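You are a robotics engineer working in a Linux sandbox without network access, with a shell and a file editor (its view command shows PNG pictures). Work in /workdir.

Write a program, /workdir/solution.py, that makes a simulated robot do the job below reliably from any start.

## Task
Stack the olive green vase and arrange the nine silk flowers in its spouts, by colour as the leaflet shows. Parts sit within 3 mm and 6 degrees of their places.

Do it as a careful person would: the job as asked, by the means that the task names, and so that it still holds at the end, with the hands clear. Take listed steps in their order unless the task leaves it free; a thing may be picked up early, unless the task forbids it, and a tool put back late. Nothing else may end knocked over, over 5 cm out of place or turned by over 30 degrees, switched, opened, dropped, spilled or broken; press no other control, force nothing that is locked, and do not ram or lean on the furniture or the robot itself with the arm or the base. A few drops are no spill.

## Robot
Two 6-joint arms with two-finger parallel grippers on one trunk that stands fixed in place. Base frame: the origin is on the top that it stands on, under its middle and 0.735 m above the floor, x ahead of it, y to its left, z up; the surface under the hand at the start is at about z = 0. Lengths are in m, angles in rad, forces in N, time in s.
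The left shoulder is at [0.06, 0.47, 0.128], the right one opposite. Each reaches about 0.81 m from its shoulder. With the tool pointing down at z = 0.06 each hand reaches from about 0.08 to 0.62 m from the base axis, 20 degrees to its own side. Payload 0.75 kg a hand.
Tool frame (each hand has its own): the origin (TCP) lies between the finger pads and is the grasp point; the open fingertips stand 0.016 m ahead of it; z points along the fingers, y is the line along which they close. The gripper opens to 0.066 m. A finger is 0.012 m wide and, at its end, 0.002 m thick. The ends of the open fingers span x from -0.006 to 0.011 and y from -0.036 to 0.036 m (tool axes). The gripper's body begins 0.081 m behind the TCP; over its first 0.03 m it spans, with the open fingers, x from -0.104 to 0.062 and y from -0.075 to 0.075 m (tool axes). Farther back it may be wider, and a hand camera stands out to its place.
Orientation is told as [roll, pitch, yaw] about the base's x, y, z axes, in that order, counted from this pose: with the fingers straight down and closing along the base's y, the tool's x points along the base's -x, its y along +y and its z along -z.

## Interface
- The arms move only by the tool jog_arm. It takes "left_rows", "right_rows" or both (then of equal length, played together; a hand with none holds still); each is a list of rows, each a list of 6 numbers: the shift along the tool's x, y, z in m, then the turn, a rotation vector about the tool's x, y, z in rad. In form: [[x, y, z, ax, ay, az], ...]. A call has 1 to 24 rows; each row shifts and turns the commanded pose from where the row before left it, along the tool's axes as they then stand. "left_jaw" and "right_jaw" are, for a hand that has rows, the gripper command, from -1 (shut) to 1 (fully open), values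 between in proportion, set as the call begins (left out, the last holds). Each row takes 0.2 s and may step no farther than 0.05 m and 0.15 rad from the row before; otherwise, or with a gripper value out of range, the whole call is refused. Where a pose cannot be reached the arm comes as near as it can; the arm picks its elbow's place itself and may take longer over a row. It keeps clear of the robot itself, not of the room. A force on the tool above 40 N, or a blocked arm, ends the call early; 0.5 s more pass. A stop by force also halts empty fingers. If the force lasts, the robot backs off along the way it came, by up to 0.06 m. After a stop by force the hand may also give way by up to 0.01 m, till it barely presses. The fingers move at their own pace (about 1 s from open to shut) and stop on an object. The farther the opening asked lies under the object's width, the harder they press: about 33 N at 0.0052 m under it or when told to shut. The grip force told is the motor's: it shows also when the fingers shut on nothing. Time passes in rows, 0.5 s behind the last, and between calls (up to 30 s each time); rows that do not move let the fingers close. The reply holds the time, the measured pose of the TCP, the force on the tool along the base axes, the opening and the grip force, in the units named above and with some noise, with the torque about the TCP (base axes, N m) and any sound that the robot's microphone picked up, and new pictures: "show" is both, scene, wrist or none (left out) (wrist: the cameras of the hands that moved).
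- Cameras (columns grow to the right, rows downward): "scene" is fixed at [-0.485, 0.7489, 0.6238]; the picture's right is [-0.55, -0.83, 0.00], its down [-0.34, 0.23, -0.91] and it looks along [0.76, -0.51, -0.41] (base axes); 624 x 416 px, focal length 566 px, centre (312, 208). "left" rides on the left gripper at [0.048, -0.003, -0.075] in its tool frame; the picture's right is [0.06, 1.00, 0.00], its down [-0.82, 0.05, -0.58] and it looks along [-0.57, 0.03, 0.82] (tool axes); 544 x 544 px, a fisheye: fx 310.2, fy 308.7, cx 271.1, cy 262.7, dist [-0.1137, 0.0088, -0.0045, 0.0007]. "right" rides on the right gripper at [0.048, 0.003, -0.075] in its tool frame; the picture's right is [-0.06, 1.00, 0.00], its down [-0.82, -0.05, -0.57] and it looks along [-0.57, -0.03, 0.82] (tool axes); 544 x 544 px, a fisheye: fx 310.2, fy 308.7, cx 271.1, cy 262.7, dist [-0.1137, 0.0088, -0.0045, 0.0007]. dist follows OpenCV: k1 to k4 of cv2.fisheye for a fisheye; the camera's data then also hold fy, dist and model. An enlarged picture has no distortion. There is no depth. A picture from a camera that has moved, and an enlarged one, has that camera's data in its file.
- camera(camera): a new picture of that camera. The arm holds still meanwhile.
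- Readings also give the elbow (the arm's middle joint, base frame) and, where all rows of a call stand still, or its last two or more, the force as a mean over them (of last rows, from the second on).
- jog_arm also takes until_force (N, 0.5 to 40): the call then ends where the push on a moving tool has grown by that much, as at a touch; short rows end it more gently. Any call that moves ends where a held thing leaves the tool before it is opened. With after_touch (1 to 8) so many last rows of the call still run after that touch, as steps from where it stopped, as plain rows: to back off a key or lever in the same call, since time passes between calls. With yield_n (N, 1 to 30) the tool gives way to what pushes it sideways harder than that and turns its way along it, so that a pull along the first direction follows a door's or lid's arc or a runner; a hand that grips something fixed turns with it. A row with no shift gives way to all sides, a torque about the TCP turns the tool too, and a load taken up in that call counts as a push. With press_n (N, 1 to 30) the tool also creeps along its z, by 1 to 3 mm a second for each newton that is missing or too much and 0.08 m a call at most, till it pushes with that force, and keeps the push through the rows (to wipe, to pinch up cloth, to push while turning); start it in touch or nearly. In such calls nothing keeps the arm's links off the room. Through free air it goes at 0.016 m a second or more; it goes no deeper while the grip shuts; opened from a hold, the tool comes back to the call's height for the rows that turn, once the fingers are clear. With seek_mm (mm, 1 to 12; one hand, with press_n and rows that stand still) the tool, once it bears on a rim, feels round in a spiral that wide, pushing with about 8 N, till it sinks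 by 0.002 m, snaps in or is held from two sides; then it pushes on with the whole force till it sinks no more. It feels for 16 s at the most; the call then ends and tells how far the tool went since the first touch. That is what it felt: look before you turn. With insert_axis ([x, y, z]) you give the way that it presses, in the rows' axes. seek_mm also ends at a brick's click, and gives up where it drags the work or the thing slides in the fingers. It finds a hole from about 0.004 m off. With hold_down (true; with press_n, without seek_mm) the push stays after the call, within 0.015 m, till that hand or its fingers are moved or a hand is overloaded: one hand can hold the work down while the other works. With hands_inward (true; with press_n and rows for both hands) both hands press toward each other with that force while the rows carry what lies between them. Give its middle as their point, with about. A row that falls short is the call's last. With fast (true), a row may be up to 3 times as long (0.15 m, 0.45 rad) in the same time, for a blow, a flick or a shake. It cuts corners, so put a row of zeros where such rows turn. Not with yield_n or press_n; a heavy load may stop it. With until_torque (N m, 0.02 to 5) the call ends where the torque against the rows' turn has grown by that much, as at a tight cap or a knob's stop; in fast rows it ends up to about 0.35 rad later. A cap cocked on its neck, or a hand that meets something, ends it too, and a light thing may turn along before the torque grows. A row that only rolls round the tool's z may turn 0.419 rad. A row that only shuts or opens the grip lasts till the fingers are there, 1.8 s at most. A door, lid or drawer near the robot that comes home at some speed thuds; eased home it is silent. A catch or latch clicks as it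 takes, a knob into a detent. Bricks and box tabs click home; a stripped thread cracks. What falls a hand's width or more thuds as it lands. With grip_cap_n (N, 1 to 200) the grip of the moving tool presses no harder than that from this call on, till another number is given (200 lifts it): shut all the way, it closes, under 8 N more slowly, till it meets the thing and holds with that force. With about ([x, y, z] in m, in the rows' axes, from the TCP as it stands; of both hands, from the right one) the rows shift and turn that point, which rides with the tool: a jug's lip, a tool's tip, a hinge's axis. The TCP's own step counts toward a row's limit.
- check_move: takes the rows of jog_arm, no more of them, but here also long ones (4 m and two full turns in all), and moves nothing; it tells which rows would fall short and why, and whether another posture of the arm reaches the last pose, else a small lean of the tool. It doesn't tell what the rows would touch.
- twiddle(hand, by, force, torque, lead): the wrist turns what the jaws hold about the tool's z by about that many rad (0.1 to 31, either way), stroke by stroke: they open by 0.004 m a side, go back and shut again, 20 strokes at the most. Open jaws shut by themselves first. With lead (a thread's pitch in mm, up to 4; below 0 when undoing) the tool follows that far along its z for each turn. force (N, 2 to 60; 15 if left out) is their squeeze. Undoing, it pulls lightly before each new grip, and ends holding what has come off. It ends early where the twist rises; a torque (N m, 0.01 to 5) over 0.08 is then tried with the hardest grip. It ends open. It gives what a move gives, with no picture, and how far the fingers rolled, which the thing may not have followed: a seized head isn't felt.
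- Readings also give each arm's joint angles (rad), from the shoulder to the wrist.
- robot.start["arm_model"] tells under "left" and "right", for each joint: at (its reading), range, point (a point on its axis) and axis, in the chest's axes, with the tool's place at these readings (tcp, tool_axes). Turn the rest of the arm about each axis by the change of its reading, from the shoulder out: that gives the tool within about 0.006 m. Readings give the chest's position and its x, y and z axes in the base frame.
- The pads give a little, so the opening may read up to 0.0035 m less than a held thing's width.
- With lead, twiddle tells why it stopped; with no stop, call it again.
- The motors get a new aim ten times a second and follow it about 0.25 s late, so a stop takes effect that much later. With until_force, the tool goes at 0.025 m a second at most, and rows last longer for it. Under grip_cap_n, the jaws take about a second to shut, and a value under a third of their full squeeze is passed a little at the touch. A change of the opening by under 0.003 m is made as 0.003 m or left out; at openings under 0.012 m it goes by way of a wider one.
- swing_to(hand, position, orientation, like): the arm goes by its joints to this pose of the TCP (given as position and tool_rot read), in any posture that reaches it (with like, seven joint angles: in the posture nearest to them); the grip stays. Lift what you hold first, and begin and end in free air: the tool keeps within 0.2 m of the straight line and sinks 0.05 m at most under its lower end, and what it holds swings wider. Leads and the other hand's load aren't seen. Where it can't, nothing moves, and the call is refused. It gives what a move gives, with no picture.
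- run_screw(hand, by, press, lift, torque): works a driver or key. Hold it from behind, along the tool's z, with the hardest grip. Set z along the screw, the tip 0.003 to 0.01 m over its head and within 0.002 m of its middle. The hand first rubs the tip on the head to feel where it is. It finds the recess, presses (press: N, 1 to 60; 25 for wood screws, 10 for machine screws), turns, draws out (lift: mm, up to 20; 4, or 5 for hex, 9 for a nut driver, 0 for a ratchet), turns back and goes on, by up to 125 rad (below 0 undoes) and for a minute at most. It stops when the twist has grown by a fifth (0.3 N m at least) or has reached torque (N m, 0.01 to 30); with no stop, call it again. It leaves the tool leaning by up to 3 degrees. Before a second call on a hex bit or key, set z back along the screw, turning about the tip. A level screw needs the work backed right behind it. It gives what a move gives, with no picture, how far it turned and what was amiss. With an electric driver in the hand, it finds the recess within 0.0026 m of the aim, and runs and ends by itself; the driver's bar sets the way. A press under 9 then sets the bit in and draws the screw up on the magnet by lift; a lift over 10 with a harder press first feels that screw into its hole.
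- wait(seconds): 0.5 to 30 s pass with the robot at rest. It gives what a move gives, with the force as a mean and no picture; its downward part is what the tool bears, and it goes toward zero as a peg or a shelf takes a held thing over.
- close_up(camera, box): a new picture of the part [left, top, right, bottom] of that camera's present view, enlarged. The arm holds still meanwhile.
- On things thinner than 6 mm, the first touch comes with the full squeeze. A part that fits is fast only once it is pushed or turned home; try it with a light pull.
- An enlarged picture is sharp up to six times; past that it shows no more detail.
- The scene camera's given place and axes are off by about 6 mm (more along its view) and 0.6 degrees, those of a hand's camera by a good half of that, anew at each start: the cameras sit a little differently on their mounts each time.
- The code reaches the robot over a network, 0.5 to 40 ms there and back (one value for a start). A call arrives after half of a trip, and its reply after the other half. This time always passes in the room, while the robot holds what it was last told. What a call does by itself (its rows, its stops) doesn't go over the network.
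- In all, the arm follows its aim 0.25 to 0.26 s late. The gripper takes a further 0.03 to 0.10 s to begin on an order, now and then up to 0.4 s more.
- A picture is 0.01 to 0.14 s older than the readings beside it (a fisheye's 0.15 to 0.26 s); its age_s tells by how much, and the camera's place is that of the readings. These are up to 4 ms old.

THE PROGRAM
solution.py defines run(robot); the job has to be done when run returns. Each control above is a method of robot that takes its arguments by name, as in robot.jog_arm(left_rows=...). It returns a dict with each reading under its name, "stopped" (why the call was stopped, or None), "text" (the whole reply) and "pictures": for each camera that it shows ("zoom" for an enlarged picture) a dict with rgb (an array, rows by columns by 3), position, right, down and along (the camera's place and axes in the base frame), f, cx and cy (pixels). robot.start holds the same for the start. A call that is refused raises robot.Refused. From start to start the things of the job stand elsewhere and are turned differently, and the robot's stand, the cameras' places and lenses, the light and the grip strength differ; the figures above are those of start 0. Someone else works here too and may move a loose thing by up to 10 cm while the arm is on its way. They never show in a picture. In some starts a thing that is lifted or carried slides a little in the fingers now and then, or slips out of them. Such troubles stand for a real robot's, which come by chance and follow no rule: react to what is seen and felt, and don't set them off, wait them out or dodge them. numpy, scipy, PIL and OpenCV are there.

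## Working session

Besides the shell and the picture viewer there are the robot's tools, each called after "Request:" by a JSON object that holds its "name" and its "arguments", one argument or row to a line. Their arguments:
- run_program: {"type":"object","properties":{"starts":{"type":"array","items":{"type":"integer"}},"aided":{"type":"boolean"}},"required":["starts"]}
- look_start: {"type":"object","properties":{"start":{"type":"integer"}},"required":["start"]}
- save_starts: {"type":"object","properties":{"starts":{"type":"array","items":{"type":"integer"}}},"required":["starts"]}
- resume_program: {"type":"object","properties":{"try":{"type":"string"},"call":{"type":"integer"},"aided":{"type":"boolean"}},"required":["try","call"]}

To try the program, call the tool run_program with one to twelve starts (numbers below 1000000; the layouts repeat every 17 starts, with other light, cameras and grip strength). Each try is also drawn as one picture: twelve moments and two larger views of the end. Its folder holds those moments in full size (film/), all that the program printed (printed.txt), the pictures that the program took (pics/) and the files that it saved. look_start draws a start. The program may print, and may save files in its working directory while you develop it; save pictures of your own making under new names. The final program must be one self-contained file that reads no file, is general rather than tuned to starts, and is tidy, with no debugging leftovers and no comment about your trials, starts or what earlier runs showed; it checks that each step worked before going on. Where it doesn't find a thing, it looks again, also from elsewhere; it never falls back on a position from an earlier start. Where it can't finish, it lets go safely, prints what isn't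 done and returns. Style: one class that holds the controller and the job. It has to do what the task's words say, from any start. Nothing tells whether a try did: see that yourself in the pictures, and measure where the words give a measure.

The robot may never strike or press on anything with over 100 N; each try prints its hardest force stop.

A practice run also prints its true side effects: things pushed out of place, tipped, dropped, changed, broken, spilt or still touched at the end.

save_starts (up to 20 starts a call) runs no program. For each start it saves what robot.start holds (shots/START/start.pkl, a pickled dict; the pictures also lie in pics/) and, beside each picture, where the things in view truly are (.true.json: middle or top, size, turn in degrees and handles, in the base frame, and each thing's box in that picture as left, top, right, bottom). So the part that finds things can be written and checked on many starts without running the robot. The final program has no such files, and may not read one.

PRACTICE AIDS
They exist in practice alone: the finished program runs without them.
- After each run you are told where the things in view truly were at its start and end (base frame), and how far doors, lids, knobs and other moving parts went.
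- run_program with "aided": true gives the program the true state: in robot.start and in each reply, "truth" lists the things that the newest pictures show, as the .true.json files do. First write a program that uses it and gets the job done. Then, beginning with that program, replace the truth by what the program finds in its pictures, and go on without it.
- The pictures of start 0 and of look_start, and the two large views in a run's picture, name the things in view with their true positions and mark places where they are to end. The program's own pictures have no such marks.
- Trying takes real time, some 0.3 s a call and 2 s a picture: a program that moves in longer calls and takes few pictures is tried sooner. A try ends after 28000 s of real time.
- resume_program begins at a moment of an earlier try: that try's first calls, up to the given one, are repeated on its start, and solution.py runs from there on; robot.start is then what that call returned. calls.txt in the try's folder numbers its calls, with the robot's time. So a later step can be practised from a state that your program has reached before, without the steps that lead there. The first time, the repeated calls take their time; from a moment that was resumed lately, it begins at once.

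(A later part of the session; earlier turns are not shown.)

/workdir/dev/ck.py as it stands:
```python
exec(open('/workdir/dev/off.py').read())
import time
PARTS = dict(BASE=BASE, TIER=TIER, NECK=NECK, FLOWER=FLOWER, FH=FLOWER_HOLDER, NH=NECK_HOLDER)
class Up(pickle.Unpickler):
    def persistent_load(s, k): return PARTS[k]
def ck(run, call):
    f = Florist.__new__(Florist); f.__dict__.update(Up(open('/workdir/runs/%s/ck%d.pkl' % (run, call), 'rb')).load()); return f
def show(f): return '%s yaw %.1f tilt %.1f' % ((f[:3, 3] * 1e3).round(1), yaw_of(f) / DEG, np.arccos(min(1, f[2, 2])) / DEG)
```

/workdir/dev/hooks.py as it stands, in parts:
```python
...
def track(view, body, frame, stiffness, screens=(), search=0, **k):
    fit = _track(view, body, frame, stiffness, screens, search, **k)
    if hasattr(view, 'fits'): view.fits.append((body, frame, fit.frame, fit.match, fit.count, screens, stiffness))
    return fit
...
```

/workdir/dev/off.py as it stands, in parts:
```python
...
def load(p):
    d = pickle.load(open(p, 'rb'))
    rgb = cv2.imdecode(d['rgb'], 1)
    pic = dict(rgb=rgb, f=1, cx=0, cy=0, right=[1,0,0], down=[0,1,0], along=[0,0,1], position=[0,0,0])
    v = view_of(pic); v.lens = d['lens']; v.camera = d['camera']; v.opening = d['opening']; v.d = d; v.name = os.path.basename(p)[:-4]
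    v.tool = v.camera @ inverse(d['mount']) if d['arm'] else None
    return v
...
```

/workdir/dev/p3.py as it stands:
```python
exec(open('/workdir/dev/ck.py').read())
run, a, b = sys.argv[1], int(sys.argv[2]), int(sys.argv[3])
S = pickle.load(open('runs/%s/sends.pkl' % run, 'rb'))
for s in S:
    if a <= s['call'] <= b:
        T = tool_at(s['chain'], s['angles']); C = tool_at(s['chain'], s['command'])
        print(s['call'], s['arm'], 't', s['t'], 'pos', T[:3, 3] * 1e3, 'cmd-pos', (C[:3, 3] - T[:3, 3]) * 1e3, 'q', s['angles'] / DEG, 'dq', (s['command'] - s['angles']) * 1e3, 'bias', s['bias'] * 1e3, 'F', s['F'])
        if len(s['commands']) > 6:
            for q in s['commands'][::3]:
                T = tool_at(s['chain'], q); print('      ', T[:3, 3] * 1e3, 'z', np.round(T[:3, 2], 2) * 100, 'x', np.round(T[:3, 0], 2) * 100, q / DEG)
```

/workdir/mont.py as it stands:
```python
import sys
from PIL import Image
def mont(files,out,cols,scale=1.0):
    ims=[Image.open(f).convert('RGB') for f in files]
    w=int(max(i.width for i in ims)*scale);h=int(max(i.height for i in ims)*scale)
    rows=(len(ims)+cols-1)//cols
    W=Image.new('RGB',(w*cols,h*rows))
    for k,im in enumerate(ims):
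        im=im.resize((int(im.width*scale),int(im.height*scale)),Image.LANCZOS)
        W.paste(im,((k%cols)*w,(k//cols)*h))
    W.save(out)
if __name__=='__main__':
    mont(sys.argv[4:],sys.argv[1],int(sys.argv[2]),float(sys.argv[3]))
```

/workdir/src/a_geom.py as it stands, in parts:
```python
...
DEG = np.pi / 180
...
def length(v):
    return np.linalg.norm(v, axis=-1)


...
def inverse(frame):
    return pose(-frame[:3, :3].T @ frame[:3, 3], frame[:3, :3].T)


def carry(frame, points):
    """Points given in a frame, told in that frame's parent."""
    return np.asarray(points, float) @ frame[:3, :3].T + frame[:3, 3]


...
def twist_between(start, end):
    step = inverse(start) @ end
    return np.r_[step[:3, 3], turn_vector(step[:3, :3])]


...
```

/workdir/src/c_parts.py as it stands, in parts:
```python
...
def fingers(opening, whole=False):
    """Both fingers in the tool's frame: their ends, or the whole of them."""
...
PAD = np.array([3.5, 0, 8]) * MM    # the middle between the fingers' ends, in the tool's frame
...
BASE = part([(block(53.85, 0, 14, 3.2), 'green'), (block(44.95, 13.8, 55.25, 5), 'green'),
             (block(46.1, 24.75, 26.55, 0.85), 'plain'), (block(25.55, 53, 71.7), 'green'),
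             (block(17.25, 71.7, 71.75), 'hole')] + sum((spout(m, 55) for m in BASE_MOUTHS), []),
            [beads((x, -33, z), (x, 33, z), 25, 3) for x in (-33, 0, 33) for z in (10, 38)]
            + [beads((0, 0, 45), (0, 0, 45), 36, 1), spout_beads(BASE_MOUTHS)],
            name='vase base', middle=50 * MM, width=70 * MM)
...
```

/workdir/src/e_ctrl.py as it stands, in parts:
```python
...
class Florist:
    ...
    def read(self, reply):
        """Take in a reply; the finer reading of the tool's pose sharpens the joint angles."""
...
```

```bash
cd /workdir && python3 dev/p3.py 023_start29 483 508 | cut -c1-230; python3 mont.py /tmp/l.png 3 0.7 runs/023_start29/v/0488.jpg runs/023_start29/v/0493.jpg runs/023_start29/v/0497.jpg runs/023_start29/v/0508.jpg runs/023_start28/v/0525.jpg runs/023_start28/v/0537.jpg
```

```text
483 right t 667.0 pos [ 187.8 -143.4  185.1] cmd-pos [ 1.7  3.8 -4.2] q [  37.9   -6.2  128.9   71.6   71.  -155.2] dq [  7.8  18.4  -6.1   5.1 -12.2   0.3] bias [ 3.7  6.3  0.3  1.2 -4.6  0.2] F [-3.4, -4.1, -0.5]
484 right t 667.9 pos [ 191.5 -138.6  178. ] cmd-pos [ 1.3  3.5 -4.2] q [  38.2   -4.5  128.7   72.4   70.  -156.5] dq [ 8.1 18.4 -8.4  0.7 -9.5  4.7] bias [ 4.8  6.2  1.3  2.4 -7.3  1.3] F [-3.4, -3.7, 0.5]
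485 right t 668.8 pos [ 193.7 -134.4  171.5] cmd-pos [ 2.3  3.6 -4.4] q [  38.7   -2.9  128.1   72.6   69.6 -157. ] dq [  6.3  18.4  -6.9   5.2 -12.6  -1.7] bias [ 5.5  6.2  0.2  0.3 -6.8  4.5] F [-2.8, -3.5, -0.4]
487 right t 670.5 pos [ 198.9 -135.8  173.7] cmd-pos [ 2.3  1.3 -4.5] q [  37.7   -2.1  127.    71.9   71.1 -156.9] dq [-1.  19.6 -6.6 -0.7  0.1  3.6] bias [ 4.6  6.3  0.8  2.1 -8.5  1.8] F [-4.7, -1.3, -1.3]
489 right t 671.9 pos [ 200.8 -135.   170. ] cmd-pos [ 2.8  2.6 -4.2] q [  37.5   -1.1  126.6   71.9   71.3 -157.3] dq [ 0.3 21.5 -6.9  7.3 -2.6 -5.6] bias [ 2.6  7.1  1.1  1.5 -5.1  1.8] F [-4.2, -2.6, -0.1]
490 right t 673.0 pos [ 203.  -132.4  166. ] cmd-pos [ 1.7  3.2 -4.7] q [  37.6    0.   126.3   72.4   71.1 -158.1] dq [  6.1  17.   -4.9   4.7 -12.   -3.1] bias [ 2.6  7.8  1.1  2.7 -5.3  0.1] F [-3.1, -3.6, 0.9]
491 right t 673.9 pos [ 203.3 -131.4  165.8] cmd-pos [ 2.7  4.3 -8.3] q [  37.7    0.2  126.3   72.8   71.1 -158.3] dq [  8.5  27.3  -7.3   3.6 -18.7 -10.1] bias [ 2.9  7.   1.7  2.8 -6.4 -0.3] F [-4.6, -8.7, 4.7]
492 right t 674.8 pos [ 200.4 -127.8  163.4] cmd-pos [ 7.1  2.8 -9.7] q [  38.4    0.9  126.3   73.5   71.  -159. ] dq [ -1.7  29.9 -11.2  -4.1 -22.2  -7.5] bias [ 2.9  7.   1.7  2.8 -6.4 -0.3] F [-7.9, -4.5, 5.8]
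494 right t 676.5 pos [ 203.7 -135.3  168.9] cmd-pos [-1.1 -1.6  0.2] q [  37.    -0.5  126.6   72.5   71.7 -158.8] dq [ -0.5 -10.1   7.8  -3.1  -5.3   2.6] bias [ 2.9  7.   1.7  2.8 -6.4 -0.3] F [4.2, 3.8, -1.7]
496 right t 677.9 pos [ 201.9 -140.8  176.9] cmd-pos [-1.3 -1.3  0.3] q [  36.4   -2.4  126.9   71.6   72.5 -157.5] dq [ 0.8 -9.1  5.7 -4.4 -4.  11.2] bias [ 2.2  5.2  3.   0.3 -7.6  0.3] F [3.7, 5.5, -1.1]
498 right t 679.5 pos [ 203.4 -139.6  173.3] cmd-pos [ 1.7  2.8 -5.5] q [  36.5   -1.8  126.6   71.3   72.1 -157.6] dq [ 5.7 20.5 -7.3 -0.8 -8.5  5. ] bias [ 2.7  4.7  2.2 -1.4 -7.3  5.8] F [-2.7, -3.6, -0.5]
499 right t 680.4 pos [ 205.  -137.4  169.4] cmd-pos [ 1.7  3.3 -4.9] q [  36.8   -1.   126.5   71.5   71.5 -157.7] dq [ 4.9 23.  -8.2  4.6 -4.  -3.7] bias [ 2.9  5.9  1.7 -0.7 -6.7  6.1] F [-3.4, -4.1, 0.3]
500 right t 681.3 pos [ 206.1 -135.2  165.5] cmd-pos [ 2.   3.4 -4.8] q [  36.9    0.1  126.3   72.1   71.5 -158.7] dq [ 6.2 19.9 -9.4  0.6 -9.2  1.2] bias [ 2.9  7.4  1.2  0.3 -5.   3.7] F [-4.0, -2.9, 0.7]
501 right t 682.2 pos [ 207.8 -132.7  162. ] cmd-pos [ 1.8  3.1 -5.1] q [  37.     1.1  126.    72.4   71.3 -159.3] dq [  6.9  18.1  -8.4  -1.5 -11.7   1.3] bias [ 3.2  7.6  0.4 -0.1 -5.4  3.5] F [-2.6, -4.4, 0.0]
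502 right t 683.1 pos [ 209.5 -130.6  158.4] cmd-pos [ 1.6  3.2 -5.3] q [  37.2    1.9  125.8   72.7   70.9 -159.9] dq [  7.8  18.1  -8.8  -2.7 -12.6   2.6] bias [ 3.6  7.2  0.2 -1.1 -6.4  3.4] F [-3.3, -2.8, 0.9]
503 right t 684.0 pos [ 210.5 -128.   154.7] cmd-pos [ 2.   2.9 -5.4] q [  37.5    2.6  125.5   72.7   70.3 -160.4] dq [ 4.8 20.4 -7.9  1.2 -8.9  1.9] bias [ 4.2  7.  -0.1 -2.1 -7.3  3.7] F [-3.6, -4.1, 0.5]
504 right t 685.0 pos [ 212.5 -126.4  150.8] cmd-pos [ 1.5  3.3 -5.4] q [  37.6    3.5  125.2   73.    70.1 -161. ] dq [ 6.6 20.6 -8.2  2.1 -9.4  2.5] bias [ 3.8  7.5 -0.1 -1.6 -6.9  3.7] F [-3.1, -5.1, 0.0]
505 right t 685.9 pos [ 214.  -124.6  147.1] cmd-pos [ 1.4  3.8 -5.5] q [  37.7    4.2  125.1   73.2   69.6 -161.3] dq [  7.1  23.5 -10.1   4.   -6.8  -0.6] bias [ 3.9  7.9 -0.1 -1.1 -6.8  3.9] F [-3.2, -3.8, 0.6]
506 right t 686.8 pos [ 215.6 -122.   143.6] cmd-pos [ 1.1  3.6 -5.9] q [  37.9    5.   124.7   73.5   69.2 -161.6] dq [  6.6  24.8 -10.1   3.7  -4.6  -6.7] bias [ 4.2  9.1 -0.7 -0.1 -5.9  3.1] F [-2.1, -3.8, 0.6]
507 right t 687.7 pos [ 218.  -119.8  140.1] cmd-pos [ 0.1  3.6 -6.2] q [  38.     6.   124.3   73.7   69.  -162.1] dq [ 8.2 24.7 -8.4  4.5 -4.2 -9.7] bias [ 4.3 10.4 -1.1  0.5 -4.6  0.7] F [-2.1, -5.2, 0.9]
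```

View /tmp/l.png

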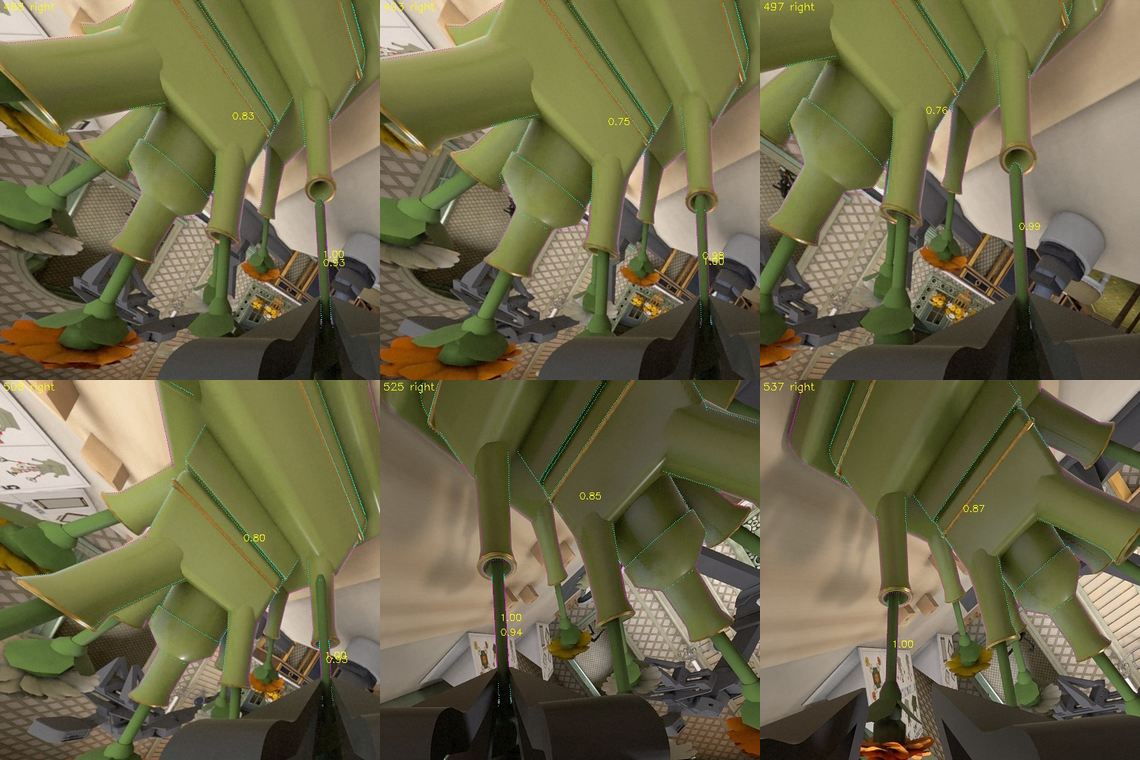

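```bash
cd /workdir && python3 - <<'EOF'
import pickle
T=pickle.load(open('runs/023_start24/truths.pkl','rb'))
print(len(T)); print(T[40][1] if not isinstance(T[40][1],list) else T[40][1][:2])
EOF
for r in 24 25 26 27 28 29; do echo $r; awk '/CHOSE/{printf "\n%s %s:", $4,substr($5,1,1)} /LOAD/{if (match($0,/pad \[[^]]*\] lean [0-9.]+/)) printf " %s", substr($0,RSTART+4,RLENGTH-4)}' runs/023_start$r/log.txt | tr -s ' ' | sed 's/lean//g' | head -4; echo; done
```

```text
114
[{'name': 'vase tier', 'centre': [0.252, -0.028, 0.115], 'size': [0.081, 0.081, 0.095], 'yaw': -78.0, 'tilt': 0, 'foot_top_z': [0.068, 0.163]}, {'name': 'vase neck', 'centre': [0.252, -0.027, 0.161], 'size': [0.033, 0.033, 0.074], 'yaw': -33.0, 'tilt': 1, 'foot_top_z': [0.124, 0.198]}]
24

2 l: [ 0.9 -0. -1.4]  10.7 [ 1.1 0.1 -1.8]  10.8
3 r: [ 0.4 0.3 -2.8]  13.5 [ 0.5 0.1 -1.5]  13.0
4 l: [1. 0. 1.5]  56.0 [1.1 0. 1.6]  56.0

25

2 l: [ 0.1 -0.1 -1.1]  10.5 [ 0.3 0. -1.3]  10.7
3 r: [-0.5 0.4 -1.9]  13.6 [-0.1 0.2 -3.6]  13.2
4 l: [ 1.2 -0.1 1.6]  57.5 [ 1.1 -0.1 1.6]  57.8

26

2 l: [ 0.5 -0. 0.2]  9.6 [ 0.7 0.2 -0.4]  9.4
3 r: [-0.4 0.5 -2.1]  13.8 [-0.2 0.3 -3.4]  13.8
4 l: [ 0.2 -0.1 -0.2]  59.1 [ 0.5 -0.1 0.1]  59.4

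27

2 l: [-0.5 0.4 -0.1]  9.6 [-0.4 0.4 -0.1]  9.8
3 r: [ 0.1 0.2 -2.8]  14.1 [-0. 0.2 -2.9]  14.2
4 l: [-0.3 0.2 0.5]  58.4 [0.2 0.1 0.9]  58.1

28

2 l: [-0.1 0. 0. ]  9.6 [-0.1 0.2 -0.2]  9.4
3 r: [-0.5 0.4 -1.4]  14.6 [-0.2 0.3 -2.8]  14.3
4 l: [ 0.5 -0.1 0. ]  56.7 [0.4 0. 0.1]  56.8

29

2 l: [-0.1 0.2 -0.4]  10.6 [ 0.3 0.4 -1.4]  11.3
3 r: [-0. 0.3 -3.5]  13.8 [ 0.1 0.3 -3.4]  13.6
4 l: [ 0.3 -0.1 0.6]  59.2 [-0.3 0.1 -0. ]  60.8
```

```bash
cd /workdir && cat > dev/p8.py <<'EOF'
# true slide of loads in the fingers: true middle in the (read) tool frame over the pictures of each carry
exec(open('/workdir/dev/ck.py').read())
for run in sys.argv[1:]:
    T = pickle.load(open('runs/%s/truths.pkl' % run, 'rb')); out = []; last = None
    seen = {}
    for call, things in T:
        p = 'runs/%s/v/%04d.pkl' % (run, call)
        if not os.path.exists(p): continue
        d = pickle.load(open(p, 'rb'))
        if not d['arm']: continue
        tool = d['camera'] @ inverse(d['mount'])
        near = [(length(np.array(x['centre']) - carry(tool, PAD)), x) for x in things if x['name'] not in ('leaflet', 'flower kit board', 'spouted vase')]
        if not near: continue
        dist, x = min(near, key=lambda e: e[0])
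        held = d['opening'] < 0.02 or 0.029 < d['opening'] < 0.035
        if held and dist < 0.04:
            rel = (carry(inverse(tool), x['centre']) - PAD) * 1e3
            if last is None: out.append([call, x['name'][-4:], rel, 0])
            out[-1][3] = max(out[-1][3], length(rel - out[-1][2])); last = rel
        else: last = None
    print(run, ' '.join('%d%s:%.0f' % (c, n[0], m) for c, n, r, m in out))
EOF
python3 dev/p8.py 023_start2{4,5,6,7,8,9}; grep -c LOWERED runs/023*/log.txt
```

```text
023_start24 68t:5 109n:4 150g:8 194a:2 239a:7 282a:4 329a:8 374g:3 419g:6 465g:3 506g:3
023_start25 68t:2 109n:3 167g:5 210a:4 255a:5 300a:5 344a:6 390g:4 436g:3 480g:2 522g:7
023_start26 66t:2 107n:2 152g:2 199a:3 246a:3 291a:7 338a:5 382g:5 425g:3 471g:3 513g:3
023_start27 70t:4 130n:3 172g:14 219a:8 265a:7 309a:8 355a:14 403g:16 452g:13 498g:3 543g:8
023_start28 67t:2 113n:2 161g:6 205a:5 253a:3 296a:4 339a:6 385g:3 428g:4 473g:1 514g:5
023_start29 69t:4 125n:6 167g:9 213a:6 259a:4 302a:6 346a:11 392g:5 435g:10 480g:2
runs/023_start24/log.txt:11
runs/023_start25/log.txt:11
runs/023_start26/log.txt:11
runs/023_start27/log.txt:13
runs/023_start28/log.txt:13
runs/023_start29/log.txt:11
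```

```bash
cd /workdir && grep -h " CAL " runs/023*/log.txt | sed 's/np.float64//g; s/array//g' | tr -s ' '; grep -h "SIGHT\|LOCATE" runs/023_start27/log.txt | awk '/LOCATE/{if(!l)print; l=1; s=0} /SIGHT/{if(!s)print; s=1; l=0}' | cut -c1-62; python3 mont.py /tmp/l.png 4 0.5 $(ls runs/023_start27/v/*.jpg | head -20)
```

```text
 30 53s CAL [247.1 -27. 10. ] yaw 11.4 tilt 0.0 [([ 2.2, 0.7, -0.8, -3. , -1. , 2.1]), ([ 0.2, 0.5, -0.5, -0.4, 1.3, 3.6])] [(0.97), (0.94)]
 29 66s CAL [252.4 -28. 10. ] yaw 11.6 tilt 0.0 [([ 0.7, 0.6, -0.7, -0.6, -0.9, -0.2]), ([ 1.4, 0.4, -0.6, -3. , -0.8, 2.1])] [(0.96), (0.96)]
 29 62s CAL [248.6 -26.8 10. ] yaw 12.2 tilt 0.0 [([ 1.1, 0.6, -0.3, -2.7, 0.7, 1.9]), ([ 0.1, 0.7, -0.3, -0.3, 1. , 4.3])] [(0.95), (1.0)]
 30 67s CAL [255.1 -35.4 10. ] yaw 10.9 tilt 0.0 [([ 0.3, 0.5, -0.4, 2.6, -3.7, 0.4]), ([ 0.3, 0.3, -0. , -3.6, 0.8, -3. ])] [(0.93), (0.96)]
 30 66s CAL [249.8 -29.1 10. ] yaw 12.2 tilt 0.0 [([-2.1, -0.5, 0.6, 6.5, 0.4, -0.4]), ([ 0.4, -0.1, 0. , 0.2, -0.4, -2.8])] [(0.99), (0.98)]
 31 57s CAL [242.7 -29.4 10. ] yaw 12.2 tilt 0.0 [([ 0.9, 0.3, -0.4, -0.5, 1.4, 3.2]), ([ 1.7, 0.5, -0.8, -3.1, 1.8, -4.1])] [(0.93), (0.99)]
  55  118s   LOCATE [194.7 134.1   9.4] yaw 10.9 tilt 1.3 0.84
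  73  137s   SIGHT [-4.6 -0.8 41.5] yaw -90.5 tilt 0.5 pad [-0
 116  181s   LOCATE [ 254.7 -212.6    9. ] yaw 11.0 tilt 0.5 0
 133  199s   SIGHT [ 1.4  1.9 44.9] yaw 89.7 tilt 1.5 pad [-0.
 157  227s   LOCATE [354.3 301.8   7.6] yaw 11.3 tilt 0.4 0.97
 176  250s   SIGHT [-3.6 -0.3 62.9] yaw -50.0 tilt 0.6 pad [0.
 203  284s   LOCATE [ 457.  -309.2    9.2] yaw 12.6 tilt 1.1 0
 222  306s   SIGHT [ 2.4 -3.7 67.2] yaw 110.2 tilt 1.2 pad [ 1
 249  340s   LOCATE [260.9 283.3   8. ] yaw 10.6 tilt 0.5 0.92
 268  360s   SIGHT [ 0.8  3.4 65.8] yaw 90.6 tilt 1.3 pad [-1.
 293  391s   LOCATE [168.4 264.7   8. ] yaw 10.6 tilt 0.2 0.97
 311  410s   SIGHT [ 0.4  2.1 65.8] yaw -169.5 tilt 1.0 pad [0
 339  446s   LOCATE [ 458.4 -211.4    8.9] yaw 11.3 tilt 0.8 0
 359  470s   SIGHT [-0.5  0.6 65. ] yaw 121.0 tilt 0.1 pad [0.
 388  507s   LOCATE [290.3 189.7   7.5] yaw 10.5 tilt 0.5 0.96
 407  530s   SIGHT [ 1.6 -0.5 65.3] yaw -109.8 tilt 0.6 pad [1
 434  568s   LOCATE [382.6 208.3   7.5] yaw 10.4 tilt 0.4 0.95
 455  589s   SIGHT [-2.1 -1.4 62.8] yaw 149.8 tilt 1.3 pad [-0
 482  626s   LOCATE [ 361.4 -236.1    9.4] yaw 11.4 tilt 0.8 0
 500  648s   SIGHT [ 2.4 -3.8 64.9] yaw -80.7 tilt 1.7 pad [ 1
 525  691s   LOCATE [ 290.7 -341.7   10.2] yaw 12.5 tilt 0.6 0
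 545  716s   SIGHT [-2.  -2.2 67. ] yaw 101.2 tilt 1.8 pad [ 0
```

View /tmp/l.png

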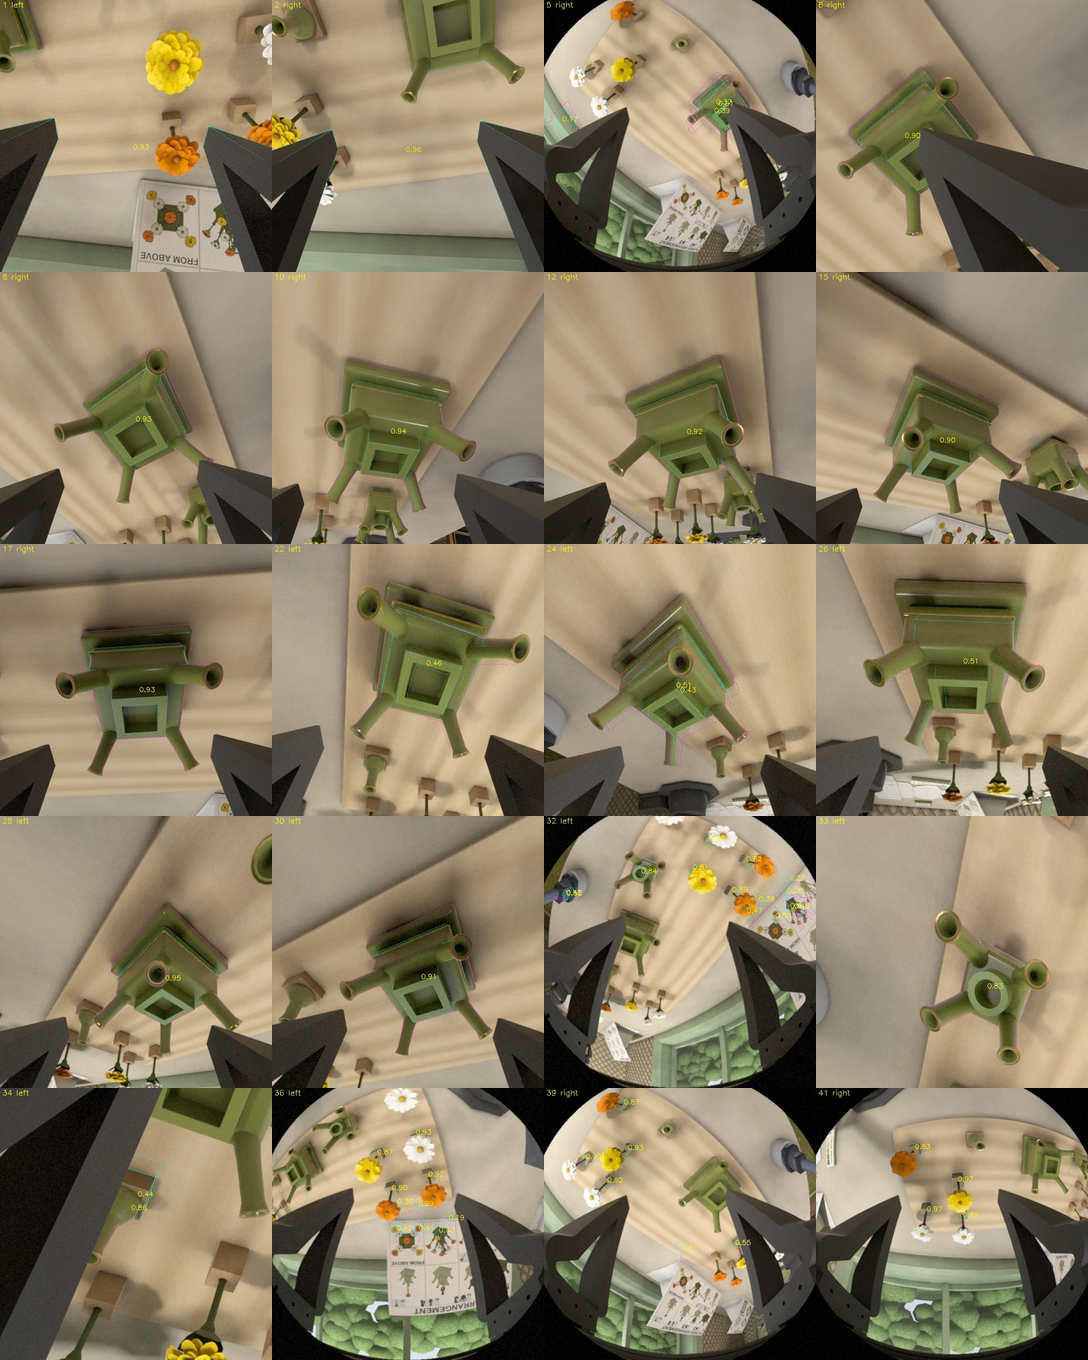

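```bash
cd /workdir && cat > dev/p9.py <<'EOF'
exec(open('/workdir/dev/ck.py').read())
rng = np.random.default_rng(0)
for n in (22, 24, 26):
    v = load('runs/023_start27/v/%04d.pkl' % n)
    fits = v.d['fits']; st = fits[0][5]; sc = [(fingers(v.opening, True), inverse(v.camera) @ v.tool)]
    for f in fits:
        fr = f[2]; ms = [round(f[3], 2)]
        for k in range(4):
            r = track(v, BASE.shape, fr, st, sc, search=30, reaches=(16, 10, 6, 4, 3)); fr = r.frame; ms.append(round(r.match, 2))
        print(n, ms, (fr[:3, 3] - f[1][:3, 3]) * 1e3, twist_between(f[1], fr)[3:] / DEG)
EOF
python3 dev/p9.py
```

```text
22 [np.float64(0.45), np.float64(0.92), np.float64(0.91), np.float64(0.92), np.float64(0.92)] [ 26.1 -24.3 -20.5] [ 4.3 -2.   0.5]
22 [np.float64(0.46), np.float64(0.57), np.float64(0.57), np.float64(0.57), np.float64(0.57)] [ 30.1 -22.1  -4.1] [-1.7 -6.7  7.5]
24 [np.float64(0.43), np.float64(0.82), np.float64(0.89), np.float64(0.9), np.float64(0.9)] [-21.7 -23.6 -23.1] [ 3.9 -0.2 -1.8]
24 [np.float64(0.51), np.float64(0.82), np.float64(0.89), np.float64(0.9), np.float64(0.9)] [-21.7 -23.6 -23.1] [ 3.9 -0.4 -7.8]
26 [np.float64(0.51), np.float64(0.54), np.float64(0.93), np.float64(0.91), np.float64(0.92)] [ -1.7 -26.8 -24.8] [ 4.3 -0.8  4.3]
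26 [np.float64(0.39), np.float64(0.59), np.float64(0.55), np.float64(0.69), np.float64(0.91)] [ -1.7 -26.8 -24.7] [ 4.2 -1.1 -1.7]
```

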